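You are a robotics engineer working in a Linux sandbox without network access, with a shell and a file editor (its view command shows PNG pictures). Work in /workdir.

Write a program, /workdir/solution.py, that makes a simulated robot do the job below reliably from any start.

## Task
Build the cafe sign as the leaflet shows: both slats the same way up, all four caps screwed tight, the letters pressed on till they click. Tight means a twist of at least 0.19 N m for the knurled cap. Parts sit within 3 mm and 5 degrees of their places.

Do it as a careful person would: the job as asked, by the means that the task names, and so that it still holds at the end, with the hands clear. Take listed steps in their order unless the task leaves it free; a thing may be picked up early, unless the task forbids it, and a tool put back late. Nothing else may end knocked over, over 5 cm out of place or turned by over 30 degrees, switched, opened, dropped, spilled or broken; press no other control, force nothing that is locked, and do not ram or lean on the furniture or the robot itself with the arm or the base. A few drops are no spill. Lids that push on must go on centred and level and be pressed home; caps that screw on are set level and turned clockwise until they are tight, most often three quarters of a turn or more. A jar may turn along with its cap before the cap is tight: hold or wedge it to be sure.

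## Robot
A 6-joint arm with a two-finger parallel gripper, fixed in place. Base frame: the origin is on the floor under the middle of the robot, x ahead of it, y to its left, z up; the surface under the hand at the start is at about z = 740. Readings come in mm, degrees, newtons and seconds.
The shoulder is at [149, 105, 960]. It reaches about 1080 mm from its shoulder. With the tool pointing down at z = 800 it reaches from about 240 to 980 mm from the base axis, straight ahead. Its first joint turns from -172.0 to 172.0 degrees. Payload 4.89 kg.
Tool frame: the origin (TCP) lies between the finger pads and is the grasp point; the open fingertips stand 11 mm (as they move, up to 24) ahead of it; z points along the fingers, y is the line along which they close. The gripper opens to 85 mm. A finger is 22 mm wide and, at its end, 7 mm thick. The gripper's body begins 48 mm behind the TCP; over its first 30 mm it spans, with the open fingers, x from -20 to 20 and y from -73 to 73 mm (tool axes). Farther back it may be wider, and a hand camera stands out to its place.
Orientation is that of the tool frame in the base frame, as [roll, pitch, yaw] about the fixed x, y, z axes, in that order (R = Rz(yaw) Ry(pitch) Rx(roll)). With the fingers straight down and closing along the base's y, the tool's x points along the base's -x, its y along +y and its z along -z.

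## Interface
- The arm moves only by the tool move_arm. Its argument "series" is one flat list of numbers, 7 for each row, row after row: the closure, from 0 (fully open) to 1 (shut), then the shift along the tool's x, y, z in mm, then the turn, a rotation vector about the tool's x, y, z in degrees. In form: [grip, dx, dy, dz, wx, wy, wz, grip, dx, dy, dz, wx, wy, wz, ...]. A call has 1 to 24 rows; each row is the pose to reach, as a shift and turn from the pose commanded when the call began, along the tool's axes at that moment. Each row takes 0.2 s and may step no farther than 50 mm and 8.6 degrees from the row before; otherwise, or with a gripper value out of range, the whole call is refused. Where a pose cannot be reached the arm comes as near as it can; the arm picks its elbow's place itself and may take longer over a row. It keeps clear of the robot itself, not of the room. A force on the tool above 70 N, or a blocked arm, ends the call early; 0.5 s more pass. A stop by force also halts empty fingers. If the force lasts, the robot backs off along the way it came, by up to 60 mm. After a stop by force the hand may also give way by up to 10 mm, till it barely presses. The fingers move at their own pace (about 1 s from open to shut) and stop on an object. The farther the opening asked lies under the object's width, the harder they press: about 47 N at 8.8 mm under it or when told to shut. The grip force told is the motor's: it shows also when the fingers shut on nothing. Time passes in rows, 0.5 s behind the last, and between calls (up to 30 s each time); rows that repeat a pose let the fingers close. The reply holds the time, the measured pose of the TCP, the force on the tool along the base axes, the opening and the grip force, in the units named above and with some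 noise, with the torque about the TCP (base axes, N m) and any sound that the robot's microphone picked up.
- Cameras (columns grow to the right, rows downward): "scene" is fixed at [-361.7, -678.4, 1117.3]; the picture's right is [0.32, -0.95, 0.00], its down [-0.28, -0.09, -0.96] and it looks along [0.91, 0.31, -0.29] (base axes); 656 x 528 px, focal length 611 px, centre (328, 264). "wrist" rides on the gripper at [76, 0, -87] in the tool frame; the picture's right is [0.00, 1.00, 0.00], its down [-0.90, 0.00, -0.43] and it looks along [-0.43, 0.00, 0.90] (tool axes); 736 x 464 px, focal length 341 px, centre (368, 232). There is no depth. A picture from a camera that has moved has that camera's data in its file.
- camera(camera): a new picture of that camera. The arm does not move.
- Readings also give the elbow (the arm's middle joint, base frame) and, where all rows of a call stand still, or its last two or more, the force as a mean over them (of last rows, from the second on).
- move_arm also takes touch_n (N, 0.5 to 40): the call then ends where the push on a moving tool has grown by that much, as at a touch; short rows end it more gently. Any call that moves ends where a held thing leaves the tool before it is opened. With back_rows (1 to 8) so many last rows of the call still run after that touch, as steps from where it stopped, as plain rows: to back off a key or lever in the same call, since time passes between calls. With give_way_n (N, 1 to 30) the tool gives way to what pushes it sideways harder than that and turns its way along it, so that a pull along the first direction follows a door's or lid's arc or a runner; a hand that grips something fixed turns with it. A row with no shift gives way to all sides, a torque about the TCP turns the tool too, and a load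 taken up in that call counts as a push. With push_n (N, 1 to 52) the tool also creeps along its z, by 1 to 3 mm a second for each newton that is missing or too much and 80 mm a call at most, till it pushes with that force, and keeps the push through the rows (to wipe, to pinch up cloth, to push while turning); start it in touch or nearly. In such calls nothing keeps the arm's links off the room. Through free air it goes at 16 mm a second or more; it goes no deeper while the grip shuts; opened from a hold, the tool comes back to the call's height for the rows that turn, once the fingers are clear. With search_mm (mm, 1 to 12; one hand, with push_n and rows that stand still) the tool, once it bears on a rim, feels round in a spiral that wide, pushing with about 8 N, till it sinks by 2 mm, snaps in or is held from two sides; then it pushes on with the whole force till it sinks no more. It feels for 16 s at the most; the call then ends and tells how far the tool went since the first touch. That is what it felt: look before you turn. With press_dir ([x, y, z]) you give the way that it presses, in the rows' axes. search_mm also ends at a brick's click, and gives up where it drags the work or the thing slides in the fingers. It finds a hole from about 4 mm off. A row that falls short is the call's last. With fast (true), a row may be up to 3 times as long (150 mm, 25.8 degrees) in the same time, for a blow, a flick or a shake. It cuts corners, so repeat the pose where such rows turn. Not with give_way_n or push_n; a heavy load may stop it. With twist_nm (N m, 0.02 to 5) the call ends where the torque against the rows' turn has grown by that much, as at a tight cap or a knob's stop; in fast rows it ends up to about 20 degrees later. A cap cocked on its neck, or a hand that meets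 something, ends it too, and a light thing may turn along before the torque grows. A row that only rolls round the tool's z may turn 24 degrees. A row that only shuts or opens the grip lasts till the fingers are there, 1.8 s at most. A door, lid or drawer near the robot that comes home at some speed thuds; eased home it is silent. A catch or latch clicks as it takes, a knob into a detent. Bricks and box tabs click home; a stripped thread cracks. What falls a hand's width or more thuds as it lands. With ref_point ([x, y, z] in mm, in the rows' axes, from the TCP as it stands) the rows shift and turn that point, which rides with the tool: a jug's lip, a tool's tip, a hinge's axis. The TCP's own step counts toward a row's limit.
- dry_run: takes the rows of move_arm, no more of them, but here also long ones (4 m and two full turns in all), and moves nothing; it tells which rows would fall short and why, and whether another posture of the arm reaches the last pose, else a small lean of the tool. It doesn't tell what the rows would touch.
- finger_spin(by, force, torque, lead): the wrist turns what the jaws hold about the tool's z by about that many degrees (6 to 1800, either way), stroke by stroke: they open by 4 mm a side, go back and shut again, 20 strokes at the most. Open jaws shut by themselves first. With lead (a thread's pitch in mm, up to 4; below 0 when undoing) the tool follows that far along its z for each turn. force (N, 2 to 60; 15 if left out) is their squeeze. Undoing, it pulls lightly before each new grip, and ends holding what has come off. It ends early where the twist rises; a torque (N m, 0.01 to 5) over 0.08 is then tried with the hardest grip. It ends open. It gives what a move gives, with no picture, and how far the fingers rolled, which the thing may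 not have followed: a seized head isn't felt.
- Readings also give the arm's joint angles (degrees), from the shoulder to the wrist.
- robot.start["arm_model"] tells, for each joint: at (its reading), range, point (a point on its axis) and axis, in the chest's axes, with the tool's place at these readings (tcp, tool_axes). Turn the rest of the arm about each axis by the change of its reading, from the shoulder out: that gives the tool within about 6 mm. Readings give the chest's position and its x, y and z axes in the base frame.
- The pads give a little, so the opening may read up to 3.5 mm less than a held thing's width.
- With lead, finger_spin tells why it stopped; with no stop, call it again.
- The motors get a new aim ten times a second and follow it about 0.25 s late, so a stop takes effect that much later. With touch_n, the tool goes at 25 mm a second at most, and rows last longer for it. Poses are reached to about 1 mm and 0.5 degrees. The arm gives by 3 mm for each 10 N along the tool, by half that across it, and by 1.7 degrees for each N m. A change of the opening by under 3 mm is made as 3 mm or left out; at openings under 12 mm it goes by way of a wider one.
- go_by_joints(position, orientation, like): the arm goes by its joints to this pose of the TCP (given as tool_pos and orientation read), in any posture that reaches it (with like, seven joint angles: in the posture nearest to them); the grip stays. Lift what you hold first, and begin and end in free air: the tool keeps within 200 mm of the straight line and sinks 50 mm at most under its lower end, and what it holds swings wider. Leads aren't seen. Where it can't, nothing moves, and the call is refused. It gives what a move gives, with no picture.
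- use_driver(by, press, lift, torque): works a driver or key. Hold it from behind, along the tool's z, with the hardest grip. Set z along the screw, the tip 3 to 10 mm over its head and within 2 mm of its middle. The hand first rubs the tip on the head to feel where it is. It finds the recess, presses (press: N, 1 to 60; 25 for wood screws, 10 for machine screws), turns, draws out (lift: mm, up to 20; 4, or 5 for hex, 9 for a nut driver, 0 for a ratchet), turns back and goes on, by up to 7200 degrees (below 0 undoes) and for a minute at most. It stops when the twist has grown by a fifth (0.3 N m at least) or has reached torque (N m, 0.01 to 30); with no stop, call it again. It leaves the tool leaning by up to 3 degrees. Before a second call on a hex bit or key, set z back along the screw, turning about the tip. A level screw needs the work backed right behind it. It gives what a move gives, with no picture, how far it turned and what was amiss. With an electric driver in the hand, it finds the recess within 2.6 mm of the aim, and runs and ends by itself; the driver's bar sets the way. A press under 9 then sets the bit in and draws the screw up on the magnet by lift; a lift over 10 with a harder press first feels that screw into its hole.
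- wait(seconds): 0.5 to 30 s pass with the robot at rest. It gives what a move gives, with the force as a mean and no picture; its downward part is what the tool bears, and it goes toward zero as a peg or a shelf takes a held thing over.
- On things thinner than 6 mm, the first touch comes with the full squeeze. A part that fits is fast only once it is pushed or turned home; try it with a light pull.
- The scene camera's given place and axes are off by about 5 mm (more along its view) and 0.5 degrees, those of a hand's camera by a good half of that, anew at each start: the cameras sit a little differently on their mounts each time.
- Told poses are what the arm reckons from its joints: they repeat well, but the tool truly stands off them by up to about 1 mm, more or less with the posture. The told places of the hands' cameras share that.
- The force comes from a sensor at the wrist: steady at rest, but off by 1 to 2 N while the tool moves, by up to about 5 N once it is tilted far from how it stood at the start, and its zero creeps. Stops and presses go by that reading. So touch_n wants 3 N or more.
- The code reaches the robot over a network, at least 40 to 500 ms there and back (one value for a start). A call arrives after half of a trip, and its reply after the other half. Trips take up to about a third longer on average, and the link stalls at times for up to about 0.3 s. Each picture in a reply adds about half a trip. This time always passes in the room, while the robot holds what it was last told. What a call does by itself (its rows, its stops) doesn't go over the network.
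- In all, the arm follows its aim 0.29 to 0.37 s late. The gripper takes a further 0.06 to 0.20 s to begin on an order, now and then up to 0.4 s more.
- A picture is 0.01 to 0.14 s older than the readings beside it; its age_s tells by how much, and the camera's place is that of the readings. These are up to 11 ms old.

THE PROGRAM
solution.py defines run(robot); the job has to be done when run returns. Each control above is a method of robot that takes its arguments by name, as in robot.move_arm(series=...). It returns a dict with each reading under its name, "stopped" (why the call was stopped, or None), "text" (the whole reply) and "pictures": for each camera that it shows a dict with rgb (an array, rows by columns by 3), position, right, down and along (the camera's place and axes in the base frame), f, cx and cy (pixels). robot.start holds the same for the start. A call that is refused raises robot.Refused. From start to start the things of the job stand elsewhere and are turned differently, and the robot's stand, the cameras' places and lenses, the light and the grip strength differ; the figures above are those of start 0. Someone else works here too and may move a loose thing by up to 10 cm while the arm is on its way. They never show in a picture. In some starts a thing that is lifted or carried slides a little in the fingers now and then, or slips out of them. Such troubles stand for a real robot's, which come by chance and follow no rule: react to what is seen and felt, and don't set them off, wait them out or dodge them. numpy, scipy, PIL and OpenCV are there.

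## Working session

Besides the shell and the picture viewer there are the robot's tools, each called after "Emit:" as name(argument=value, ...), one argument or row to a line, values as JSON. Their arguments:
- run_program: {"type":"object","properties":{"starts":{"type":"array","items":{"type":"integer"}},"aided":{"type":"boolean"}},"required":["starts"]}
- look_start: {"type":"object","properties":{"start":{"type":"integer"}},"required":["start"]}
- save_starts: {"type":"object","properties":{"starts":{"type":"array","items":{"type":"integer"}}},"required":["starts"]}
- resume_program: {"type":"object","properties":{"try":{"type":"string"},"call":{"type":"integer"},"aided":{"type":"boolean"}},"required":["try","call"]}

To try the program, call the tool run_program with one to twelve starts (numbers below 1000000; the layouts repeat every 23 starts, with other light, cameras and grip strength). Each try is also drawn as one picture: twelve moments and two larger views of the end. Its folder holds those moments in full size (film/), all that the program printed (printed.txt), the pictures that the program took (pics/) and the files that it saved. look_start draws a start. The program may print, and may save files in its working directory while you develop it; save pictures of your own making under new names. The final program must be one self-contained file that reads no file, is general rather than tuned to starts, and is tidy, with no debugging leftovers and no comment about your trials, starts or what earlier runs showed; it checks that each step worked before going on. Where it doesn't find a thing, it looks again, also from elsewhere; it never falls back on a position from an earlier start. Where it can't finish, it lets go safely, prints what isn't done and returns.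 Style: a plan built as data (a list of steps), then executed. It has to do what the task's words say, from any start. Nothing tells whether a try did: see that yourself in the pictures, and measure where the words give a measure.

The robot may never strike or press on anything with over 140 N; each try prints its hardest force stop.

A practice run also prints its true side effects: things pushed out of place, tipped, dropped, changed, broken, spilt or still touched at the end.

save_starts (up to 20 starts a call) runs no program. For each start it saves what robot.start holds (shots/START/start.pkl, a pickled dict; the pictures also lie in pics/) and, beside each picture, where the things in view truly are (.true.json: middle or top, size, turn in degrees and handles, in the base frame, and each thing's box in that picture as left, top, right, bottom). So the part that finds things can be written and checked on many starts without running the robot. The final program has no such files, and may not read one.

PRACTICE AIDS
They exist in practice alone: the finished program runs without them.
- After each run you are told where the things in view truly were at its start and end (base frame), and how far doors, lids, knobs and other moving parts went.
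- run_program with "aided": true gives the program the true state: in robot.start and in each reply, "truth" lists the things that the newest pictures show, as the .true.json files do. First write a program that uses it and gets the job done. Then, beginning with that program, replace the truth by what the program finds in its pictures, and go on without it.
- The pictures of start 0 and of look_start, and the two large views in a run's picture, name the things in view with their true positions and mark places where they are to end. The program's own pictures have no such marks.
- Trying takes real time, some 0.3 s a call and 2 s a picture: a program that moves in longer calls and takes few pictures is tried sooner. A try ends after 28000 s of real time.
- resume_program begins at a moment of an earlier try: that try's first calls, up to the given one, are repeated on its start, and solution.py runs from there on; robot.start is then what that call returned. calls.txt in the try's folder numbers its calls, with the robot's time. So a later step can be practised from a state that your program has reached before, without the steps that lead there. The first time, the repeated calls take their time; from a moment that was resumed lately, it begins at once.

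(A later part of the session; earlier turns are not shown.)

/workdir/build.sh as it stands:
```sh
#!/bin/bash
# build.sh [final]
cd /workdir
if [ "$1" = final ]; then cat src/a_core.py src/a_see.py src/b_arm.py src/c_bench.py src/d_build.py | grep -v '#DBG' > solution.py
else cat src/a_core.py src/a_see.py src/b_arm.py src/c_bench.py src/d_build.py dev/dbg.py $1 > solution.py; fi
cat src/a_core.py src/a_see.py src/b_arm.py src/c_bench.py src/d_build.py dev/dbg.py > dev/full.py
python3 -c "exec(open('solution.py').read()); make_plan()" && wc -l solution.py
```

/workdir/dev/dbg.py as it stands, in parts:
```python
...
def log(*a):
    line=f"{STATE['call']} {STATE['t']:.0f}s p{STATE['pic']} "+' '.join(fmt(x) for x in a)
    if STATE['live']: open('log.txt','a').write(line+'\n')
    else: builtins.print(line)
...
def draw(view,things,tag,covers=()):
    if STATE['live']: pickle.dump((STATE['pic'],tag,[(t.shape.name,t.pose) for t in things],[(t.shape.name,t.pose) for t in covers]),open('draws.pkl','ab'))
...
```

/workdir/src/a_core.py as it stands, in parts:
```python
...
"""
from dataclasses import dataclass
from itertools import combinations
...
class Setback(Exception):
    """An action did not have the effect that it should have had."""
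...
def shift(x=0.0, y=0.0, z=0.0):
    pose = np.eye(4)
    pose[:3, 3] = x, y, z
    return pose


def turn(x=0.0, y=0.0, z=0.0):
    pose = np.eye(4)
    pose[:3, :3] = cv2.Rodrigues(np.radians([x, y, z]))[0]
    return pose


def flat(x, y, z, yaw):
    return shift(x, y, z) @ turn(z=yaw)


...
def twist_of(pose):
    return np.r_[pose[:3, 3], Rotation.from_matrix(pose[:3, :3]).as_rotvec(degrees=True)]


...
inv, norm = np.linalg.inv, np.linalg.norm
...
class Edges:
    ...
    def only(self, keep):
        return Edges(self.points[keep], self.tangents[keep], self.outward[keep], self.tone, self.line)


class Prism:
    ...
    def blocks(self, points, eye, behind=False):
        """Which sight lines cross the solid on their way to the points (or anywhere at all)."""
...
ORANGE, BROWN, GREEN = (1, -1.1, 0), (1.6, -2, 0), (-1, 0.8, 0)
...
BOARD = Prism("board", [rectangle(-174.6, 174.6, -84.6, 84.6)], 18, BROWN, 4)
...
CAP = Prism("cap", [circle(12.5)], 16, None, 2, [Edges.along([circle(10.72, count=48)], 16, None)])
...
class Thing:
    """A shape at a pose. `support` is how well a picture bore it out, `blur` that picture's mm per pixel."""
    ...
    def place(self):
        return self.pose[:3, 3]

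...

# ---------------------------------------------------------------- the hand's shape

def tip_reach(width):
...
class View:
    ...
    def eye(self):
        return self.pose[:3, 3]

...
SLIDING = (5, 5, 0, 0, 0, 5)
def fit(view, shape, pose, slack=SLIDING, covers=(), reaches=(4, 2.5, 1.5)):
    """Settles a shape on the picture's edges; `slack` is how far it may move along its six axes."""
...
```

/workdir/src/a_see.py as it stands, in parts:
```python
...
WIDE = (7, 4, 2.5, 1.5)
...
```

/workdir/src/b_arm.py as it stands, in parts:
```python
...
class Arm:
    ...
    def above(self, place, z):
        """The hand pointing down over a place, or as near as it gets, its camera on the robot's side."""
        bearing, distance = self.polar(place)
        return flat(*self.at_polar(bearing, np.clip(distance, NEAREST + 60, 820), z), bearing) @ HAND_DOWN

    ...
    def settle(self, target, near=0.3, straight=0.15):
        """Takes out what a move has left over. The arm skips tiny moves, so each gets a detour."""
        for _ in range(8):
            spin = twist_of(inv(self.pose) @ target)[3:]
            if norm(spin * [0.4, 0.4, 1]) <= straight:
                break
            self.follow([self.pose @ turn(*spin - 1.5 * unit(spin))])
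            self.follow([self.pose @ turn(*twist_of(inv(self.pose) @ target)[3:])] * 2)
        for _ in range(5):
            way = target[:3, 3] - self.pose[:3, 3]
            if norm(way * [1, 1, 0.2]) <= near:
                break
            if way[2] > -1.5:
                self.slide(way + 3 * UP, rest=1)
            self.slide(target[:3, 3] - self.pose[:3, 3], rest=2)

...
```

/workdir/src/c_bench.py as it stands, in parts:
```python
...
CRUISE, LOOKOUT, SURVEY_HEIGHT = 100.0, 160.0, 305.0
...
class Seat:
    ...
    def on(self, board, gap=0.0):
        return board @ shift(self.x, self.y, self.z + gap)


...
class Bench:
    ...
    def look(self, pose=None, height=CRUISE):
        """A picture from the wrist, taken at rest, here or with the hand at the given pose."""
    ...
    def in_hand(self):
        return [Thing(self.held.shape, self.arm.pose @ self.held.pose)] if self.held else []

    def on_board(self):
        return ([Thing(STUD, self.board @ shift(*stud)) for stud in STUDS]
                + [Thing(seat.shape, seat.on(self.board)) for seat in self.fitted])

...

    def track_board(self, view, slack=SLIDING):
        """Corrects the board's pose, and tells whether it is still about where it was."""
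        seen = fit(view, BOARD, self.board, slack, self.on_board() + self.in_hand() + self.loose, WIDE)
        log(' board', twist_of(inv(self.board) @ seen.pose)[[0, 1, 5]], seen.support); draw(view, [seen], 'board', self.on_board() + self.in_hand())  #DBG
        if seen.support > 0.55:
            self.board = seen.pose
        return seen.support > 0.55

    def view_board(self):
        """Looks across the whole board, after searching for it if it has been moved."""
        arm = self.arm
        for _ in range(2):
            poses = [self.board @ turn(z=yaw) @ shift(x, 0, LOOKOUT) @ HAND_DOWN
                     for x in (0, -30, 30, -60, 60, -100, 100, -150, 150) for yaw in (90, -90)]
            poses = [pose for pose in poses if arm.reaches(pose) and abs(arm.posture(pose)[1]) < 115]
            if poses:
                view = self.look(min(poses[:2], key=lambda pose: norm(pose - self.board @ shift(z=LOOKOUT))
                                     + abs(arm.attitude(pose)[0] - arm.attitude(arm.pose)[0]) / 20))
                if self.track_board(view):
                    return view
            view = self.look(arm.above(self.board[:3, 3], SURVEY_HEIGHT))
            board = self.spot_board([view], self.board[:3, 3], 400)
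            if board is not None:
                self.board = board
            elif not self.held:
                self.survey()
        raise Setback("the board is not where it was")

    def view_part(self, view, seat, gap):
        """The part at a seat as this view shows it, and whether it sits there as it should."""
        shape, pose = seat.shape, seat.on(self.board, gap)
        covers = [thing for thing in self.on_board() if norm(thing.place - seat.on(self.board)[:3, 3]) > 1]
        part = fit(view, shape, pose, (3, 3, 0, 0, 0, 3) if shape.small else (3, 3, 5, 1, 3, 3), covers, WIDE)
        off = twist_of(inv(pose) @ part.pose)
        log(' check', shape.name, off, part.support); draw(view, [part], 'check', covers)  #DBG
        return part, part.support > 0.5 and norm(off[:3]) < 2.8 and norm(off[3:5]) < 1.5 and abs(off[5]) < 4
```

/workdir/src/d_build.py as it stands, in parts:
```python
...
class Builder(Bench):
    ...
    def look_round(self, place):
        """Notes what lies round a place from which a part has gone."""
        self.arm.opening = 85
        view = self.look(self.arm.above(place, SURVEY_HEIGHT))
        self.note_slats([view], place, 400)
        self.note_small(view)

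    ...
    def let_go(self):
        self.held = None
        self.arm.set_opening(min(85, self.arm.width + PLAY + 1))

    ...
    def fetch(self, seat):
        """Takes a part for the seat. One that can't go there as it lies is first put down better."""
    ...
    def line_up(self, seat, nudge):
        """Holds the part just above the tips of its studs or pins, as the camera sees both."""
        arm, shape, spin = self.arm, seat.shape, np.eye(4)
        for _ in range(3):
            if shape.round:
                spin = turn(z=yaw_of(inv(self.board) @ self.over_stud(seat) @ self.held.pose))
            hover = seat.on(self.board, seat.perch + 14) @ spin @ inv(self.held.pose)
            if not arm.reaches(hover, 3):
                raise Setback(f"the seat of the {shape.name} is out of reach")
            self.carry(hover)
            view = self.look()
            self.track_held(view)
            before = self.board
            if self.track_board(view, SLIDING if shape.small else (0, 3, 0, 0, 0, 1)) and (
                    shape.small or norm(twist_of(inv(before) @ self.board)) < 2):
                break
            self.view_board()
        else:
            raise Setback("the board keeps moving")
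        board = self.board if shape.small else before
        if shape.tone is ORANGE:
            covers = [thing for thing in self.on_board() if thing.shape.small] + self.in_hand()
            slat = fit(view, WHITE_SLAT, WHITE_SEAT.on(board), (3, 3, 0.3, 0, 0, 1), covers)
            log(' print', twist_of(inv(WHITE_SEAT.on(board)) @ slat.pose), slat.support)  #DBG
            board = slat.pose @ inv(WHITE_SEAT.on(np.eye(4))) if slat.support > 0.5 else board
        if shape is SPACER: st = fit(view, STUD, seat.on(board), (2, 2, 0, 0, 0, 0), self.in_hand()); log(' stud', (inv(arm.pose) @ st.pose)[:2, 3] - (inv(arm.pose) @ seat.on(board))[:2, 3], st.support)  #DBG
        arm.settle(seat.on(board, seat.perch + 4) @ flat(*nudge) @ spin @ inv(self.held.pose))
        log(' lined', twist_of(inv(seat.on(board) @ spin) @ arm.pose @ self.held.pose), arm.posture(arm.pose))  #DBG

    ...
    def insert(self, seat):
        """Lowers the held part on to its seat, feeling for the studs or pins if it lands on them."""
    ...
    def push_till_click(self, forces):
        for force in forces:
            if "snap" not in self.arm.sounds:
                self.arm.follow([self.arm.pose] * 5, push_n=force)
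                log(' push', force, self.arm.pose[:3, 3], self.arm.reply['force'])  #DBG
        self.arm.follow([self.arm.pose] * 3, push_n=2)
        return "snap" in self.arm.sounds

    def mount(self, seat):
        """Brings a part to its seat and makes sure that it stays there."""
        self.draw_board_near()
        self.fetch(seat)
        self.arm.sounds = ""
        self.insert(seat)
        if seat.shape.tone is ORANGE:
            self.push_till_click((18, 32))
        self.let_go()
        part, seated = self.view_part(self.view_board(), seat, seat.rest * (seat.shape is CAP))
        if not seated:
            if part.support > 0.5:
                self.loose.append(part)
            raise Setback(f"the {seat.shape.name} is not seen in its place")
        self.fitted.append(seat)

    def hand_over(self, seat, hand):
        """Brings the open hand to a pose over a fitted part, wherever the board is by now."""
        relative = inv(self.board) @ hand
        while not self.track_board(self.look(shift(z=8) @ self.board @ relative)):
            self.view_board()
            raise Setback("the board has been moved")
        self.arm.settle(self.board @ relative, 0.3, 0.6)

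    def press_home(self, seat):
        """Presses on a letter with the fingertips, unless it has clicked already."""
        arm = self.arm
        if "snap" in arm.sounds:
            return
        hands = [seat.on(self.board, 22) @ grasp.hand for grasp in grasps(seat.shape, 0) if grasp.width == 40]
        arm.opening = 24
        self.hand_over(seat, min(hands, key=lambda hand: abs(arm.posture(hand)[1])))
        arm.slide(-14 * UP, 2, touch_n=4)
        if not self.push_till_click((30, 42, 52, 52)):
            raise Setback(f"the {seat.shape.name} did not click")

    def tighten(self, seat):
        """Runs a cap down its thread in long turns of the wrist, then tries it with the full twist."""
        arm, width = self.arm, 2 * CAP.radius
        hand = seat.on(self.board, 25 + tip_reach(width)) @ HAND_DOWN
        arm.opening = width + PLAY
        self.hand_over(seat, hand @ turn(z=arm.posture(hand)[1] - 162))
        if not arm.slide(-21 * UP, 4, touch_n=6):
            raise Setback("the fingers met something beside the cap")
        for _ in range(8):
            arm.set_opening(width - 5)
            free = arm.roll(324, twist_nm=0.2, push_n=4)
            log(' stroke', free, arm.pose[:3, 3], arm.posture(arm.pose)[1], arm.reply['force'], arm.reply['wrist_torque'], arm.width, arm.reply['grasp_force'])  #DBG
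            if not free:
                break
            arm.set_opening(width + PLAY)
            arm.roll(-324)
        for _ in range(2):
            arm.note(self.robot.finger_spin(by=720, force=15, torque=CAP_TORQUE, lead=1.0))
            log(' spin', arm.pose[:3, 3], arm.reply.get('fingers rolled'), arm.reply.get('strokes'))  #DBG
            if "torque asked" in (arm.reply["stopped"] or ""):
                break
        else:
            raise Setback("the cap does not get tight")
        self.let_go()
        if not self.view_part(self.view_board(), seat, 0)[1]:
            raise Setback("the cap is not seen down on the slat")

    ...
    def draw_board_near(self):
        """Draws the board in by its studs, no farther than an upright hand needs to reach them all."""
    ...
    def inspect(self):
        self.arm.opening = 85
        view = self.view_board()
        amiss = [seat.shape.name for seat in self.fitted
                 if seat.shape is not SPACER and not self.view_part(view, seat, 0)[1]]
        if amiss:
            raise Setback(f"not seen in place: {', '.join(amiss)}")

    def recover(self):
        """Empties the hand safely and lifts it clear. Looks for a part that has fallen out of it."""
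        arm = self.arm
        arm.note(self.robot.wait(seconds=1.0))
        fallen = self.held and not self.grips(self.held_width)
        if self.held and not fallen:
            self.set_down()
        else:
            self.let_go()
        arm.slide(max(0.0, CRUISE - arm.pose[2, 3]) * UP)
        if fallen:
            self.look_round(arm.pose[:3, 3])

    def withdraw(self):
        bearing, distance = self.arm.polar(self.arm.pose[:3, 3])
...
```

```bash
cd /workdir; cut -c1-220 runs/015_start1/log.txt | head -150
```

```text
0 0s p0 STEP find the board and the parts
9 12s p3 spot board 1.44
21 29s p7 spot board 1.46
21 29s p7 spot leaflet 1.55
21 29s p7 spot teal slat 1.30
21 29s p7  slat teal slat [155.56 872.79 16.00 0.00 0.00 43.07] 0.98
21 29s p7 spot white slat 1.71
21 29s p7  slat white slat [233.44 816.58 16.00 0.00 0.00 42.75] 0.85
21 29s p7 survey 7 [308.40 599.12 0.00 0.00 0.00 52.25] [[teal slat 156.00 873.00 0.98] [white slat 233.00 817.00 0.85] [spacer 554.00 347.00 1.00] [cap 410.00 307.00 0.69] [cap 456.00 377.00 0.94] [cap 465.00 438.00 0.8
21 29s p7 STEP calibrate the wrist camera
43 69s p14 cal 189 [1.52 -1.29 4.62 -0.04 -0.47 0.32 0.10] 0.18
43 69s p14 cal 205 [1.58 -1.20 4.42 -0.03 -0.47 0.33 0.20] 0.17
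43 69s p14 STEP choose the top of the sign
46 74s p15  board [-1.02 -0.58 -0.59] 0.81
46 74s p15 STEP have all studs within reach
46 74s p15 STEP put a spacer on the upper left stud
49 79s p16  approach spacer [554.10 346.53 0.00] 0 1.11 [[spacer [-1.08 -1.93 0.00] 0.91]]
56 89s p17  gripped 0 17.90 37.40 [-0.06 -0.50 0.00] 0.96 [328.50 -1.77]
59 94s p18  held [0.00 0.01 -0.10 -0.00 0.00 -0.00] 0.90 [0.28 0.22 -0.60 0.15 0.40 -0.00] 0.90
59 94s p18  board [0.04 -0.47 -0.03] 0.88
59 94s p18  stud [-0.19 -0.59] 0.64
84 121s p18  lined [0.20 0.34 38.60 -0.28 -0.10 -0.03] [386.28 -9.47]
85 122s p18    reply None stopped in row 6: the force on the tool changed by as much as was aske [194.00 517.30 819.60] [-0.30 -0.70 0.80] [0.03 -0.03 0.01] 17.50
87 124s p19  held [0.01 0.03 0.07 -0.00 -0.00 -0.00] 0.96 [0.60 0.31 -0.92 -0.09 0.69 -0.00] 0.96
87 124s p19  gap 33.47 [-0.40 -0.30 0.90] [0.03 -0.06 0.01]
88 132s p19    reply None stopped in row 2: it sank and bears again, or is held from two sides;  [194.10 515.70 786.10] [-0.50 -1.30 2.40] [-0.01 -0.03 -0.01] 17.50
88 132s p19  searched time_s: 132.0 tool_pos: [194.1, 515.7, 786.1] orientation: [180.0, 0.2, -128.4] force: [-0.5, -1.3, 2.4] mean force: [-0.5, -0.46, 3.6] wrist_torque: [-0.01, -0.03, -0.01] width: 17.5 grasp_force: 3
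88 132s p19  gap -0.13 [-0.50 -1.30 2.40] [-0.01 -0.03 -0.01]
92 138s p20  board [-0.63 -0.28 0.12] 0.80
92 138s p20  check spacer [-0.06 -0.21 0.00 0.00 0.00 0.00] 0.79
92 138s p20 STEP put a spacer on the upper right stud
95 144s p21  approach spacer [790.31 343.08 0.00] 0 2.20 [[spacer [0.53 -2.25 0.00] 0.91]]
100 151s p22  gripped 0 18.20 39.40 [-0.30 -0.12 0.00] 0.90 [119.00 4.24]
101 155s p22    reply None stopped in row 19: the held thing left the tool; the commanded pose is [359.00 726.40 833.20] [-0.10 -0.20 -0.10] [0.03 -0.02 0.01] 7.20
101 155s p22 !! Setback: the arm was stopped on its way (stopped in row 19: the held thing left the tool; the commanded pose is now the measured one)
107 164s p23 spot teal slat 1.33
107 164s p23  slat teal slat [157.21 871.99 16.00 0.00 0.00 42.60] 0.99
107 164s p23 spot white slat 1.80
107 164s p23  slat white slat [237.00 815.20 16.00 0.00 0.00 42.39] 0.99
107 164s p23 STEP put a spacer on the upper right stud
110 169s p24  approach spacer [610.18 551.06 0.00] 0 2.43 [[spacer [0.46 -1.16 0.00] 0.97]]
115 176s p25  gripped 0 17.10 36.30 [-0.25 0.45 0.00] 1.00 [146.88 5.00]
118 181s p26  held [0.02 -0.04 -0.00 -0.00 0.00 -0.00] 0.91 [0.33 -0.07 -0.37 -0.58 -0.06 0.00] 0.89
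118 181s p26  board [-0.20 -0.39 -0.15] 0.53
121 185s p27  board [0.06 0.19 -0.04] 0.86
124 188s p28  held [0.02 -0.03 -0.03 -0.00 0.00 -0.00] 0.91 [0.35 0.01 -0.62 -0.93 0.30 -0.00] 0.89
124 188s p28  board [-0.17 0.63 -0.71] 0.57
124 188s p28  stud [0.52 0.13] 1.00
133 198s p28  lined [0.25 -0.16 38.07 -0.00 0.00 0.11] [130.72 -51.55]
134 202s p28    reply None stopped in row 16: the force on the tool changed by as much as was ask [362.30 727.40 802.40] [-0.10 0.10 1.10] [-0.02 -0.04 0.01] 17.10
136 203s p29  held [0.00 -0.00 -0.02 -0.00 -0.00 -0.00] 0.80 [0.10 0.07 -0.15 0.03 -0.08 -0.00] 0.80
136 203s p29  gap 16.05 [0.00 0.10 0.40] [-0.02 -0.01 0.01]
137 220s p29  searched time_s: 220.5 tool_pos: [360.3, 728.5, 802.3] orientation: [-179.2, 0.3, -175.1] force: [-1.0, -1.6, 7.5] mean force: [-0.86, -0.08, 5.61] wrist_torque: [0.06, -0.11, 0.03] width: 17.1 grasp_force:
139 222s p30  held [0.02 0.01 -0.04 -0.00 0.00 0.00] 0.77 [0.08 -0.05 0.25 0.23 -1.43 0.00] 0.77
139 222s p30  gap 15.91 [-1.30 -0.70 8.00] [-0.07 -0.16 0.01]
142 225s p31  held [-0.01 -0.00 0.04 0.00 0.00 0.00] 0.86 [0.39 0.07 -0.55 -0.93 -0.08 0.00] 0.89
142 225s p31  board [-0.80 0.79 0.55] 0.69
142 225s p31  stud [-0.57 1.11] 1.00
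155 240s p31  lined [0.84 0.60 38.05 0.22 0.05 -0.04] [131.74 -51.26]
156 244s p31    reply None stopped in row 16: the force on the tool changed by as much as was ask [360.60 728.50 802.50] [-0.20 -0.90 0.30] [0.11 -0.05 0.00] 17.10
158 245s p32  held [-0.01 0.03 -0.03 0.00 -0.00 -0.00] 0.80 [0.05 0.08 -0.08 -0.03 -0.30 -0.00] 0.82
158 245s p32  gap 16.12 [-0.20 -0.80 -0.10] [0.11 -0.05 0.00]
159 262s p32  searched time_s: 262.3 tool_pos: [359.1, 728.4, 802.2] orientation: [-178.8, -0.1, -174.1] force: [-2.1, -4.7, 6.1] mean force: [-0.91, -0.23, 5.0] wrist_torque: [-0.03, -0.09, 0.0] width: 17.1 grasp_force:
161 263s p33  held [-0.01 0.02 -0.00 0.00 0.00 -0.00] 0.77 [0.07 -0.01 0.15 0.26 -0.94 -0.00] 0.80
161 263s p33  gap 15.81 [-1.80 -4.60 6.40] [-0.04 -0.05 -0.01]
164 266s p34  held [0.02 -0.02 0.04 -0.00 -0.00 0.00] 0.95 [0.15 -0.14 -0.18 -0.80 0.11 0.00] 0.95
164 266s p34  board [-0.48 -1.42 0.74] 0.52
167 271s p35  board [0.29 -0.45 0.69] 0.78
170 275s p36  held [0.01 0.00 -0.05 0.00 -0.00 0.00] 0.93 [0.14 -0.13 -0.13 -0.60 -0.25 0.00] 0.95
170 275s p36  board [-0.17 0.53 -0.57] 0.63
170 275s p36  stud [0.63 -0.12] 0.97
183 290s p36  lined [-0.09 -1.55 37.70 -0.08 -0.06 0.04] [132.07 -51.19]
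184 293s p36    reply None stopped in row 15: the force on the tool changed by as much as was ask [358.80 727.70 802.40] [-0.20 -0.50 0.20] [0.05 -0.04 0.01] 17.10
186 294s p37  held [-0.00 0.01 -0.00 -0.00 0.00 -0.00] 0.77 [0.52 0.20 -0.76 -1.17 -0.33 -0.00] 0.83
186 294s p37  gap 16.00 [-0.50 -0.50 0.30] [0.06 -0.08 0.00]
187 312s p37  searched time_s: 312.0 tool_pos: [360.2, 727.3, 802.6] orientation: [-179.6, 0.2, -175.7] force: [-0.1, 0.8, 5.2] mean force: [-0.81, -0.02, 5.16] wrist_torque: [0.1, -0.13, 0.04] width: 17.1 grasp_force: 3
189 313s p38  held [0.01 0.00 -0.00 0.00 0.00 -0.00] 0.84 [0.29 0.08 -0.50 -0.90 0.27 -0.00] 0.80
189 313s p38  gap 16.19 [-0.20 0.90 5.20] [0.07 -0.13 0.04]
192 316s p39  held [0.01 -0.02 -0.01 -0.00 0.00 -0.00] 0.98 [0.46 -0.03 -0.47 -1.04 -0.62 -0.00] 1.00
192 316s p39  board [-0.14 -1.14 -0.03] 0.62
192 316s p39  stud [0.44 -0.02] 1.00
211 337s p39  lined [0.14 0.96 37.99 -0.06 0.08 0.17] [130.21 -50.94]
212 339s p39    reply None stopped in row 6: the force on the tool changed by as much as was aske [360.00 728.20 819.50] [-0.40 -0.70 0.00] [0.10 -0.06 -0.01] 17.10
214 340s p40  held [-0.00 0.01 0.04 0.00 -0.00 0.00] 1.00 [0.15 0.01 -0.11 -0.38 -0.30 0.00] 0.98
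214 340s p40  gap 33.03 [-0.30 -0.40 0.00] [0.05 -0.05 -0.01]
215 359s p40  searched time_s: 359.1 tool_pos: [358.8, 729.1, 802.6] orientation: [-179.8, 0.2, -172.2] force: [-4.5, 1.8, 7.1] mean force: [-0.82, -1.0, 4.97] wrist_torque: [0.07, -0.06, -0.06] width: 17.1 grasp_force: 
217 360s p41  held [-0.00 0.03 -0.04 0.00 -0.00 -0.00] 0.77 [0.24 0.24 -0.72 -0.96 0.86 -0.00] 0.76
217 360s p41  gap 16.18 [-4.60 1.50 6.70] [0.07 -0.03 -0.05]
220 363s p42  held [-0.00 -0.02 -0.01 -0.00 -0.00 0.00] 0.91 [0.11 -0.14 -0.16 -0.82 0.03 0.00] 0.89
220 363s p42  board [1.25 0.76 0.19] 0.62
220 363s p42  stud [0.50 -0.26] 1.00
225 369s p42  lined [0.59 -0.04 38.18 -0.02 -0.28 -0.32] [129.74 -51.41]
226 373s p42    reply None stopped in row 15: the force on the tool changed by as much as was ask [360.40 728.80 802.20] [-0.10 -1.20 0.50] [0.15 -0.03 0.00] 17.10
228 374s p43  held [-0.01 0.01 -0.01 0.00 0.00 0.00] 0.80 [-0.04 0.03 0.13 0.44 -0.27 0.00] 0.75
228 374s p43  gap 15.77 [0.20 -1.10 0.50] [0.16 0.02 0.00]
229 391s p43  searched time_s: 391.2 tool_pos: [360.9, 729.0, 802.2] orientation: [-179.9, 0.3, -174.3] force: [-4.4, 2.1, 7.2] mean force: [-0.86, -0.65, 5.37] wrist_torque: [0.1, -0.02, -0.02] width: 17.1 grasp_force: 
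231 392s p44  held [0.01 0.01 -0.03 -0.00 0.00 -0.00] 0.77 [0.35 0.03 -0.49 -1.19 -0.26 -0.00] 0.80
231 392s p44  gap 15.74 [-4.30 2.20 7.10] [0.10 -0.02 -0.01]
231 392s p44 !! Setback: the spacer does not go down on to its seat
234 400s p44    reply None stopped in row 10: the force on the tool changed by as much as was ask [549.90 676.20 768.10] [-0.10 -0.20 0.20] [0.03 -0.02 0.00] 17.10
234 400s p44  set down [2.36 0.12 -0.36 -0.06 0.08 0.30]
236 402s p44 STEP put a spacer on the upper right stud
239 406s p45  approach spacer [547.62 678.11 0.00] 0 1.42 [[spacer [1.28 -1.43 0.00] 0.88]]
244 413s p46  gripped 0 17.10 36.90 [-0.08 0.42 0.00] 0.95 [90.81 -5.08]
247 417s p47  held [0.01 -0.04 -0.04 -0.00 -0.00 -0.00] 1.00 [0.36 -0.04 -0.52 -0.88 -0.01 -0.00] 0.98
247 417s p47  board [-0.74 -1.29 -0.70] 0.51
250 421s p48  board [0.67 -1.69 0.06] 0.79
253 425s p49  held [0.01 -0.01 -0.02 0.00 0.00 0.00] 0.93 [0.20 -0.00 -0.31 -0.58 0.06 0.00] 0.95
253 425s p49  board [0.44 0.41 -0.66] 0.61
253 425s p49  stud [0.71 -0.30] 1.00
266 440s p49  lined [-0.04 -0.16 38.34 0.09 0.21 0.08] [131.52 -51.31]
267 442s p49    reply None stopped in row 6: the force on the tool changed by as much as was aske [362.60 728.30 819.10] [-0.60 -0.50 -0.20] [0.07 -0.09 -0.01] 17.10
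269 443s p50  held [0.01 -0.00 -0.03 0.00 -0.00 -0.00] 1.00 [0.11 -0.07 -0.12 -0.50 -0.16 -0.00] 1.00
269 443s p50  gap 32.91 [-0.70 -0.50 0.20] [0.07 -0.11 -0.01]
270 462s p50  searched time_s: 461.7 tool_pos: [359.4, 725.5, 802.8] orientation: [-180.0, 0.2, -173.1] force: [0.9, 5.7, 0.9] mean force: [-0.26, -0.56, 4.76] wrist_torque: [0.11, -0.02, 0.0] width: 17.1 grasp_force: 37
272 463s p51  held [-0.01 0.02 0.02 0.00 0.00 0.00] 0.80 [0.41 0.17 -0.70 -1.36 0.11 -0.00] 0.83
272 463s p51  gap 16.73 [1.00 5.70 0.80] [0.11 -0.02 0.01]
275 466s p52  held [-0.00 -0.01 0.01 -0.00 -0.00 0.00] 1.00 [0.11 -0.05 -0.15 -0.43 -0.02 0.00] 1.00
275 466s p52  board [-0.99 -0.18 0.24] 0.56
275 466s p52  stud [0.58 -0.53] 0.43
286 478s p52  lined [0.21 0.75 38.74 -0.08 -0.06 -0.07] [130.56 -51.32]
287 480s p52    reply None stopped in row 6: the force on the tool changed by as much as was aske [362.40 728.20 820.10] [-0.50 0.30 0.70] [-0.02 -0.10 0.01] 17.10
289 481s p53  held [0.00 -0.00 0.01 -0.00 0.00 -0.00] 1.00 [0.14 0.04 -0.25 -0.49 0.09 0.00] 1.00
289 481s p53  gap 34.04 [-0.40 -0.40 0.50] [0.05 -0.06 0.02]
290 489s p53    reply None stopped in row 2: it sank and bears again, or is held from two sides;  [359.00 725.80 802.50] [-0.30 -0.60 0.90] [0.08 -0.06 0.00] 17.10
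290 489s p53  searched time_s: 488.8 tool_pos: [359.0, 725.8, 802.5] orientation: [-179.2, -0.1, -173.6] force: [-0.3, -0.6, 0.9] mean force: [-0.4, -0.41, 4.68] wrist_torque: [0.08, -0.06, 0.0] width: 17.1 grasp_force: 
292 490s p54  held [0.00 -0.02 -0.02 0.00 -0.00 0.00] 0.80 [0.19 0.02 -0.32 -0.57 0.01 0.00] 0.82
292 490s p54  gap 16.52 [-0.80 -0.40 1.40] [-0.01 -0.08 -0.01]
295 493s p55  held [0.00 0.00 0.04 0.00 0.00 0.00] 0.95 [0.11 -0.01 -0.14 -0.44 -0.00 0.00] 0.95
295 493s p55  board [-2.85 -0.45 0.09] 0.56
295 493s p55  stud [0.77 -0.07] 0.91
308 508s p55  lined [-0.68 -0.78 38.26 -0.08 -0.06 0.05] [134.83 -51.20]
309 512s p55    reply None stopped in row 14: the force on the tool changed by as much as was ask [359.20 725.10 802.50] [-0.40 0.00 0.70] [0.02 -0.06 0.01] 17.10
311 513s p56  held [-0.01 0.00 0.02 0.00 0.00 0.00] 0.77 [0.17 0.10 -0.52 -1.03 0.73 0.00] 0.80
311 513s p56  gap 16.58 [-1.20 -0.50 3.40] [0.04 -0.03 -0.02]
312 530s p56  searched time_s: 530.2 tool_pos: [360.5, 725.2, 802.0] orientation: [-179.6, 0.3, -174.1] force: [-0.4, -0.6, 8.3] mean force: [-0.67, -0.2, 5.5] wrist_torque: [0.04, -0.17, -0.03] width: 17.1 grasp_force: 
314 531s p57  held [0.00 0.00 -0.05 -0.00 0.00 -0.00] 0.77 [-0.01 -0.11 0.24 0.12 -0.94 -0.00] 0.77
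314 531s p57  gap 15.93 [-0.50 -0.60 8.10] [0.02 -0.15 -0.02]
317 534s p58  held [0.01 -0.00 -0.03 -0.00 -0.00 -0.00] 0.98 [0.24 0.04 -0.31 -0.45 -0.20 0.00] 0.96
317 534s p58  board [0.14 -1.91 0.24] 0.62
317 534s p58  stud [-0.13 0.76] 1.00
322 540s p58  lined [-0.65 0.10 37.91 0.06 -0.08 0.21] [135.11 -50.70]
323 544s p58    reply None stopped in row 17: the force on the tool changed by as much as was ask [360.70 725.20 800.10] [-0.70 -0.20 1.00] [0.04 -0.11 0.01] 17.10
325 545s p59  held [-0.00 0.01 0.04 0.00 0.00 -0.00] 0.70 [0.27 0.14 -1.00 -2.41 2.47 -0.00] 0.87
325 545s p59  gap 14.04 [-0.30 -0.40 0.80] [0.04 -0.05 0.01]
326 555s p59    reply None stopped in row 2: it sank and bears again, or is held from two sides;  [360.50 724.10 795.40] [-0.10 -1.50 0.00] [0.05 -0.03 -0.01] 17.10
326 555s p59  searched time_s: 554.8 tool_pos: [360.5, 724.1, 795.4] orientation: [-179.3, 0.5, -173.9] force: [-0.1, -1.5, 0.0] mean force: [-1.0, -0.83, 5.89] wrist_torque: [0.05, -0.03, -0.01] width: 17.1 grasp_force:
328 556s p60  held [0.03 -0.02 -0.04 -0.00 0.00 0.00] 0.68 [0.22 0.02 -0.37 -0.39 0.22 -0.00] 0.73
328 556s p60  gap 9.40 [-0.20 -3.20 -0.40] [0.13 0.01 0.00]
331 559s p61  held [0.00 0.02 0.01 0.00 -0.00 -0.00] 0.95 [0.13 0.03 -0.23 -0.52 0.05 -0.00] 0.95
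```

```bash
cd /workdir; sed -e 's/stopped in row [0-9]*: //; s/the force on the tool changed by as much as was ask[e]*/touch/; s/reply None//' runs/015_start11/log.txt | cut -c1-170 | grep -v spot | head -130
```

```text
0 0s p0 STEP find the board and the parts
24 40s p8  slat teal slat [378.08 885.53 16.00 0.00 0.00 44.77] 0.99
24 40s p8  slat white slat [417.52 812.89 16.00 0.00 0.00 47.07] 0.94
24 40s p8 survey 8 [670.91 673.47 0.00 0.00 0.00 -37.42] [[teal slat 378.00 886.00 0.99] [white slat 418.00 813.00 0.94] [letter A 897.00 173.00 0.84] [letter F 678.00 25
24 40s p8 STEP calibrate the wrist camera
46 87s p15 cal 413 [-1.76 -0.88 1.52 -0.09 -0.02 -0.20 -0.48] 0.21
46 87s p15 cal 356 [-1.58 -0.86 1.59 -0.07 -0.06 -0.16 -0.54] 0.16
46 87s p15 STEP choose the top of the sign
49 95s p16  board [2.08 -0.67 0.10] 0.97
49 95s p16 STEP have all studs within reach
49 95s p16  pull [-38.57 41.24 -14.16 63.64] [803.76 621.64 18.00] [-40.82 -18.94 -0.00] 156.00
57 112s p17  board [0.00 -0.00 -0.00] 0.00
63 120s p19  board [0.17 -0.87 0.00] 0.87
63 120s p19  pull [-54.46 24.45 -56.97 22.15] [712.50 542.64 18.00] [-4.12 -44.81 -0.00] 180.00
71 136s p20  board [-0.00 0.00 0.00] 0.00
77 145s p22  board [0.14 -0.38 0.05] 0.85
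77 145s p22  pull [-76.06 2.41 -86.16 -6.82] [519.54 690.61 18.00] [-14.71 -2.96 -0.00] 180.00
85 160s p23  board [-6.12 -7.50 1.30] 0.86
85 160s p23 STEP put a spacer on the upper left stud
88 165s p24  approach spacer [471.98 529.74 0.00] 0 0.31 [[spacer [2.11 -1.20 0.00] 1.00]]
93 173s p25  gripped 0 17.80 49.70 [0.37 -0.38 0.00] 0.88 [257.15 -0.37]
96 178s p26  held [-0.01 0.01 -0.00 -0.00 0.00 0.00] 0.94 [0.12 0.46 -0.87 -0.31 1.73 -0.00] 0.96
96 178s p26  board [0.20 0.36 0.03] 0.86
96 178s p26  stud [-0.54 0.51] 1.00
107 194s p26  lined [-0.02 0.43 38.10 0.21 -0.09 0.04] [20.64 -46.23]
108 200s p26     touch [564.60 745.20 785.20] [0.80 -0.30 1.00] [0.04 0.09 0.01] 17.80
108 200s p26  gap -0.10 [0.80 -0.30 1.00] [0.04 0.09 0.01]
112 206s p27  board [-0.23 -0.33 -0.00] 0.87
112 206s p27  check spacer [-0.27 0.92 0.00 0.00 0.00 0.00] 0.72
112 206s p27 STEP put a spacer on the upper right stud
115 210s p28  approach spacer [689.76 329.79 0.00] 0 1.61 [[spacer [0.79 -2.30 0.00] 1.00]]
120 219s p29  gripped 0 17.10 45.40 [0.36 0.16 0.00] 0.89 [215.93 3.33]
123 225s p30  held [0.01 0.01 0.04 0.00 -0.00 -0.00] 0.91 [0.23 0.19 -0.47 0.19 0.93 -0.00] 0.89
123 225s p30  board [0.15 0.38 0.02] 0.90
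123 225s p30  stud [-0.44 -0.05] 1.00
134 241s p30  lined [-0.36 0.24 38.24 0.09 0.03 -0.08] [25.09 61.10]
135 247s p30     touch [758.90 557.40 785.00] [0.70 -0.20 0.80] [0.07 0.08 0.01] 17.10
135 247s p30  gap 0.34 [0.70 -0.20 0.80] [0.07 0.08 0.01]
139 253s p31  board [-0.05 -0.32 -0.03] 0.85
139 253s p31  check spacer [1.03 0.80 0.00 0.00 0.00 0.00] 0.72
139 253s p31 STEP put a spacer on the lower left stud
142 258s p32  approach spacer [815.32 274.82 0.00] 0 0.20 [[spacer [-0.89 0.11 0.00] 0.99]]
147 266s p33  gripped 0 18.50 49.50 [0.09 -0.02 0.00] 0.92 [122.36 -0.80]
150 273s p34  held [0.01 -0.00 -0.06 -0.00 -0.00 0.00] 0.92 [0.42 0.06 -0.62 0.04 0.20 -0.00] 0.94
150 273s p34  board [-0.69 0.79 0.03] 0.94
150 273s p34  stud [-0.32 -0.26] 1.00
165 294s p34  lined [-0.23 0.17 38.14 0.02 -0.10 0.12] [98.58 -1.20]
166 300s p34     touch [508.30 688.00 784.80] [0.80 0.20 1.10] [0.00 0.07 0.01] 18.50
166 300s p34  gap 0.04 [0.80 0.20 1.10] [0.00 0.07 0.01]
170 305s p35  board [0.69 -1.02 -0.03] 0.86
170 305s p35  check spacer [-1.15 0.30 0.00 0.00 0.00 0.00] 0.74
170 305s p35 STEP put a spacer on the lower right stud
173 311s p36  approach spacer [952.23 300.39 0.00] 12 496.22 [[spacer [-0.63 -0.40 0.00] 1.00]]
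178 319s p37  gripped 12 17.80 49.90 [0.15 -0.31 0.00] 0.88 [35.99 -0.53]
180 325s p37     touch [851.40 301.90 769.00] [0.00 -0.20 1.50] [0.02 0.01 0.03] 17.80
180 325s p37  set down [0.50 0.16 -0.20 -0.02 0.10 -0.12]
184 330s p38  approach spacer [853.40 301.99 0.00] 0 0.23 [[spacer [0.40 -0.05 0.00] 1.00]]
191 341s p39  gripped 0 17.80 46.30 [0.25 -0.74 0.00] 0.90 [77.31 -1.74]
194 346s p40  held [0.01 -0.01 -0.00 0.00 -0.00 0.00] 0.88 [0.08 0.01 -0.23 0.19 0.51 -0.00] 0.90
194 346s p40  board [0.04 0.60 0.08] 0.95
194 346s p40  stud [-0.49 0.36] 1.00
197 351s p40  lined [0.20 0.02 37.80 0.00 -0.00 0.07] [105.76 17.88]
198 357s p40     touch [704.00 500.40 784.90] [1.20 0.10 1.20] [0.01 0.16 0.02] 17.80
198 357s p40  gap -0.00 [1.20 0.10 1.20] [0.01 0.16 0.02]
202 362s p41  board [-0.35 -0.57 -0.08] 0.92
202 362s p41  check spacer [1.11 0.94 0.00 0.00 0.00 0.00] 0.75
202 362s p41 STEP lay the white slat on the upper studs
205 367s p42  slat teal slat [379.07 884.58 16.00 0.00 0.00 45.34] 0.75
205 367s p42  slat white slat [418.96 812.13 16.00 0.00 0.00 47.11] 0.96
205 367s p42  approach white slat [417.52 812.89 16.00] 0 41.78 [[white slat [1.44 -0.76 0.00] 0.96]]
210 375s p43  gripped 0 51.40 49.40 [0.24 0.10 0.04] 0.74 [38.57 -10.31]
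214 385s p44  held [-0.76 0.01 -5.36 0.06 0.02 0.14] 0.98 [-0.77 0.01 -5.36 0.06 0.02 0.14] 0.98
214 385s p44  board [-0.00 0.90 0.15] 0.91
231 406s p44  lined [0.12 -0.03 18.44 -0.14 0.02 -0.25] [34.55 -82.83]
232 408s p44     touch [662.00 650.70 808.10] [2.30 0.50 -0.50] [0.08 0.24 0.15] 52.10
234 409s p45  held [0.06 -0.02 -6.73 -0.05 -1.60 0.01] 0.99 [0.06 -0.02 -6.73 -0.05 -1.60 0.01] 0.99
234 409s p45  gap 10.11 [2.00 0.40 -0.50] [0.04 0.26 0.10]
235 419s p45     it sank and bears again, or is held from two sides;  [661.80 652.80 799.50] [2.10 2.80 1.40] [0.15 0.07 0.21] 52.10
235 419s p45  searched time_s: 418.8 tool_pos: [661.8, 652.8, 799.5] orientation: [-179.9, -1.4, 136.8] force: [2.1, 2.8, 1.4] mean force: [0.78, 0.23, 4.85] wrist_torque
235 419s p45  gap 0.95 [2.10 2.80 1.40] [0.15 0.07 0.21]
239 426s p46  board [-0.80 1.16 0.47] 0.56
239 426s p46  check white slat [0.02 0.07 0.60 -0.02 -0.05 0.08] 0.91
239 426s p46 STEP lay the teal slat on the lower studs
242 431s p47  slat teal slat [379.57 884.24 16.00 0.00 0.00 44.91] 0.95
242 431s p47  approach teal slat [379.07 884.58 16.00] 12 138.37 [[teal slat [0.50 -0.34 0.00] 0.95]]
247 439s p48  gripped 12 52.10 50.40 [0.49 0.21 0.02] 0.74 [32.14 -17.61]
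251 449s p49  held [0.15 0.06 -0.01 0.59 -0.36 -0.01] 0.77 [-0.60 -0.05 0.70 -1.32 -0.13 -0.01] 0.77
251 449s p49  board [-0.00 -1.60 -0.74] 0.22
254 455s p50  board [0.13 -0.11 0.02] 0.57
257 462s p51  held [0.53 -0.11 -6.08 -0.76 -0.33 0.05] 0.73 [0.44 -0.19 -5.95 -1.90 -0.24 0.02] 0.77
257 462s p51  board [-0.00 0.22 0.00] 0.95
264 472s p51  lined [-0.02 0.14 18.27 0.02 -0.19 -0.07] [112.67 -84.76]
265 476s p51     touch [604.80 597.50 796.00] [0.80 -0.40 1.60] [0.06 0.13 0.01] 52.10
265 476s p51  gap 0.77 [0.80 -0.40 1.60] [0.06 0.13 0.01]
269 483s p52  board [-0.26 -0.22 -0.01] 0.43
275 491s p54  board [-0.08 -0.57 -0.01] 0.43
278 495s p55 !! Setback: the board is not where it was
281 500s p55 STEP lay the teal slat on the lower studs
302 536s p62 survey 7 [634.48 624.27 0.00 0.00 0.00 -43.18] [[letter F 680.00 258.00 0.76] [letter F 618.00 411.00 0.57] [cap 512.00 606.00 0.73] [cap 764.00 379.00 0.81]
302 536s p62 !! Setback: no teal slat was found where the hand can take it
305 547s p62 STEP lay the teal slat on the lower studs
326 581s p69 survey 7 [635.31 624.48 0.00 0.00 0.00 -43.13] [[cap 512.00 606.00 0.90] [letter C 618.00 412.00 0.96] [letter F 680.00 257.00 0.90] [cap 763.00 380.00 0.81]
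326 581s p69 !! Setback: no teal slat was found where the hand can take it
329 593s p69 STEP lay the teal slat on the lower studs
353 631s p77 survey 8 [634.53 624.38 0.00 0.00 0.00 -43.21] [[letter C 619.00 410.00 0.69] [cap 512.00 606.00 0.69] [letter F 679.00 257.00 0.97] [letter E 763.00 212.00 
353 631s p77 !! Setback: no teal slat was found where the hand can take it
356 644s p77 STEP lay the teal slat on the lower studs
377 680s p84 survey 7 [634.11 624.37 0.00 0.00 0.00 -43.17] [[letter F 680.00 258.00 0.78] [letter F 618.00 411.00 0.60] [cap 511.00 606.00 0.67] [cap 851.00 504.00 0.67]
377 680s p84 !! Setback: no teal slat was found where the hand can take it
381 693s p84 !! Not done: lay the teal slat on the lower studs; set a cap on the upper left stud; screw the upper left cap tight; set a cap on the upper right stud; screw
```

```bash
cd /workdir; cat dev/show.py; python3 dev/show.py 2 1 015_start11:46 015_start11:52 015_start11:49 015_start1:28
```

```text
"""show.py cols scale run:pic[:crop] ..."""
exec(open('dev/full.py').read())
import sys,glob
SH={s.name:s for s in [v for v in globals().values() if isinstance(v,Prism)]+list(LETTERS.values())}
def loadall(f):
    out=[]
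    try:
        h=open(f,'rb')
        while True: out.append(pickle.load(h))
    except (EOFError,FileNotFoundError): return out
def rundir(r): return sorted(glob.glob(f'runs/*{r}' if '_' in r else f'runs/*_start{r}'))[-1]
_c={}
def getview(r,n):
    if r not in _c: _c[r]=loadall(rundir(r)+'/views.pkl')
    v=_c[r][n-1]; v['pic']['rgb']=cv2.imdecode(v['pic']['png'],1); w=View(v['pic'],v['camera'],v['gain'],v['tool'],v['width']); w.d=v; del v['pic']['rgb']; return w
if sys.argv[0].endswith('show.py'):
    L=[]; sc=float(sys.argv[2])
    for a in sys.argv[3:]:
        r,n,*c=a.split(':'); v=getview(r,int(n)); im=overlay(v,[],2); P=None
        for p,tag,T,C in loadall(rundir(r)+'/draws.pkl'):
            if p==int(n):
                im=overlay(v,[(SH[k],q) for k,q in T if k in SH],2,None,[Thing(SH[k],q) for k,q in C],im)
                if T and tag!='board': P=v.project(apply(T[0][1],[0,0,8]))*2
        if c: im=cv2.getRectSubPix(im,(int(c[0]),)*2,tuple(float(x) for x in ((2*int(c[1]),2*int(c[2])) if len(c)>1 else P if P is not None else (736,500))))
        im=cv2.resize(im,None,fx=sc,fy=sc,interpolation=cv2.INTER_AREA); cv2.putText(im,a,(3,14),0,.5,(0,255,255),1); L.append(im)
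    cv2.imwrite('dev/a.jpg',tile(L,int(sys.argv[1])))
```

View /workdir/dev/a.jpg

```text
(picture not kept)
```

```bash
cd /workdir; cat > dev/ed.py <<'EOF'
def sub(f,a,b,n=1):
    f='/workdir/src/'+f; s=open(f).read()
    assert s.count(a)>=1, ('missing',f,a[:70])
    assert n==0 or s.count(a)==n, ('many',f,a[:70],s.count(a))
    open(f,'w').write(s.replace(a,b))
def between(f,a,b,new):
    """replace from a up to (not including) b"""
    f='/workdir/src/'+f; s=open(f).read(); i=s.index(a); j=s.index(b,i+1) if b else len(s)
    open(f,'w').write(s[:i]+new+s[j:])
EOF
cat > /tmp/e.py <<'EOF'
exec(open('/workdir/dev/ed.py').read())
sub('a_core.py','''# ---------------------------------------------------------------- the hand's shape
''','''class Stack:
    """Things on top of each other that count as one shape. They are all turned the same way."""
    round = False

    def __init__(self, members):
        self.members = members

    def edges(self, eye):
        for member in self.members:
            for edges in member.shape.edges(eye - member.place):
                edges = replace(edges, points=edges.points + member.place)
                for upper in self.members:
                    for aside in (-4, 4) if upper.place[2] > member.place[2] else ():
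                        beside = edges.points + aside * edges.outward
                        edges = edges.only(~upper.shape.blocks(beside - upper.place, eye - upper.place))
                if len(edges.points):
                    yield edges


# ---------------------------------------------------------------- the hand's shape
''')
sub('a_core.py','import dataclass','import dataclass, replace')
between('c_bench.py','    def track_board','    def view_board','''    def track_board(self, view, slack=SLIDING):
        """Corrects the board's pose, and tells whether it is still about where it was."""
        slats = [Thing(seat.shape, seat.on(np.eye(4))) for seat in self.fitted if not seat.shape.small]
        sign = Stack([Thing(BOARD, np.eye(4)), *slats])
        seen = fit(view, sign, self.board, slack, self.on_board() + self.in_hand() + self.loose, WIDE)
        log(' board', twist_of(inv(self.board) @ seen.pose)[[0, 1, 5]], seen.support); draw(view, [Thing(m.shape, seen.pose @ m.pose) for m in sign.members], 'board', self.on_board() + self.in_hand())  #DBG
        if seen.support > 0.5:
            self.board = seen.pose
        return seen.support > 0.5

''')
between('c_bench.py','    def view_part',None,'''    def view_part(self, view, seat, gap):
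        """The part at a seat as this view shows it, and whether it sits there as it should."""
        shape, pose = seat.shape, seat.on(self.board, gap)
        covers = [thing for thing in self.on_board() if norm(thing.place - seat.on(self.board)[:3, 3]) > 1]
        part = fit(view, shape, pose, (3, 3, 0, 0, 0, 3) if shape.small else (3, 3, 5, 1, 3, 3), covers, WIDE)
        off = twist_of(inv(pose) @ part.pose)
        log(' check', shape.name, off, part.support); draw(view, [part], 'check', covers)  #DBG
        return part, part.support > 0.5 and norm(off[:3]) < 2.8 and norm(off[3:5]) < 1.5 and abs(off[5]) < 4

    def sits(self, view, seat, gap=0.0):
        """Whether the part sits at its seat. Where this view leaves a doubt, two closer ones decide."""
        if self.view_part(view, seat, gap)[1]:
            return True
        self.arm.opening = 85
        for roll in (45, -45):
            view = self.look(self.arm.above(seat.on(self.board)[:3, 3], CRUISE + 20) @ turn(z=roll))
            if self.track_board(view) and self.view_part(view, seat, gap)[1]:
                return True
        return False
''')
between('d_build.py','    def mount','    def press_home','''    def mount(self, seat):
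        """Brings a part to its seat and makes sure that it stays there."""
        if seat not in self.fitted:
            self.draw_board_near()
            self.fetch(seat)
            self.arm.sounds = ""
            self.insert(seat)
            if seat.shape.tone is ORANGE:
                self.push_till_click((18, 32))
            self.let_go()
            self.fitted.append(seat)
        if not self.sits(self.view_board(), seat, seat.rest * (seat.shape is CAP)):
            self.fitted.remove(seat)
            raise Setback(f"the {seat.shape.name} is not seen in its place")

    def hand_over(self, hand):
        """Brings the open hand to a pose over a fitted part, with a last look at the board on the way."""
        relative = inv(self.board) @ hand
        if not self.track_board(self.look(shift(z=8) @ hand)):
            self.view_board()
            raise Setback("the board has been moved")
        self.arm.settle(self.board @ relative, 0.3, 0.6)

''')
sub('d_build.py','self.hand_over(seat, ','self.hand_over(',2)
sub('d_build.py','if not self.view_part(self.view_board(), seat, 0)[1]:','if not self.sits(self.view_board(), seat):')
sub('d_build.py','not self.view_part(view, seat, 0)[1]]','not self.sits(view, seat)]')
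sub('d_build.py','''        arm.settle(seat.on(board, seat.perch + 4) @ flat(*nudge) @ spin @ inv(self.held.pose))
''','''        hand = seat.on(board, seat.perch + 4) @ flat(*nudge) @ spin @ inv(self.held.pose)
        arm.settle(hand, 0.35, 0.7 if shape.small else 0.2)
''')
sub('b_arm.py','''            if norm(spin * [0.4, 0.4, 1]) <= straight:
''','''            log('   spin', spin)  #DBG
            if norm(spin * [0.4, 0.4, 1]) <= straight:
''')
sub('b_arm.py','''            if norm(way * [1, 1, 0.2]) <= near:
''','''            log('   way', way, twist_of(inv(self.pose) @ target)[3:])  #DBG
            if norm(way * [1, 1, 0.2]) <= near:
''')
sub('d_build.py','''        if fallen:
            self.look_round(arm.pose[:3, 3])
''','''        if fallen:
            self.look_round(arm.pose[:3, 3])
            log('FALLEN', [(t.shape.name, *t.place[:2].round().tolist(), round(t.support, 2)) for t in self.loose])  #DBG
''')
sub('d_build.py','tries=5','tries=3')
EOF
python3 /tmp/e.py; ./build.sh
cat > dev/lg.sh <<'EOF'
#!/bin/bash
# lg.sh run  -> compact log
d=$(ls -d /workdir/runs/*$([[ $1 == *_* ]] && echo $1 || echo _start$1) | tail -1)
sed -E 's/stopped in row [0-9]*: //; s/the force on the tool changed by as much as was aske?/touch/; s/ +reply None//; s/-?0\.00([] ])/0\1/g; s/(\.[0-9])0([] ])/\1\2/g; s/ 0\./ ./g; s/-0\./-./g' $d/log.txt | cut -c1-${2:-170}
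EOF
chmod +x dev/lg.sh
```

```text
1405 solution.py
```

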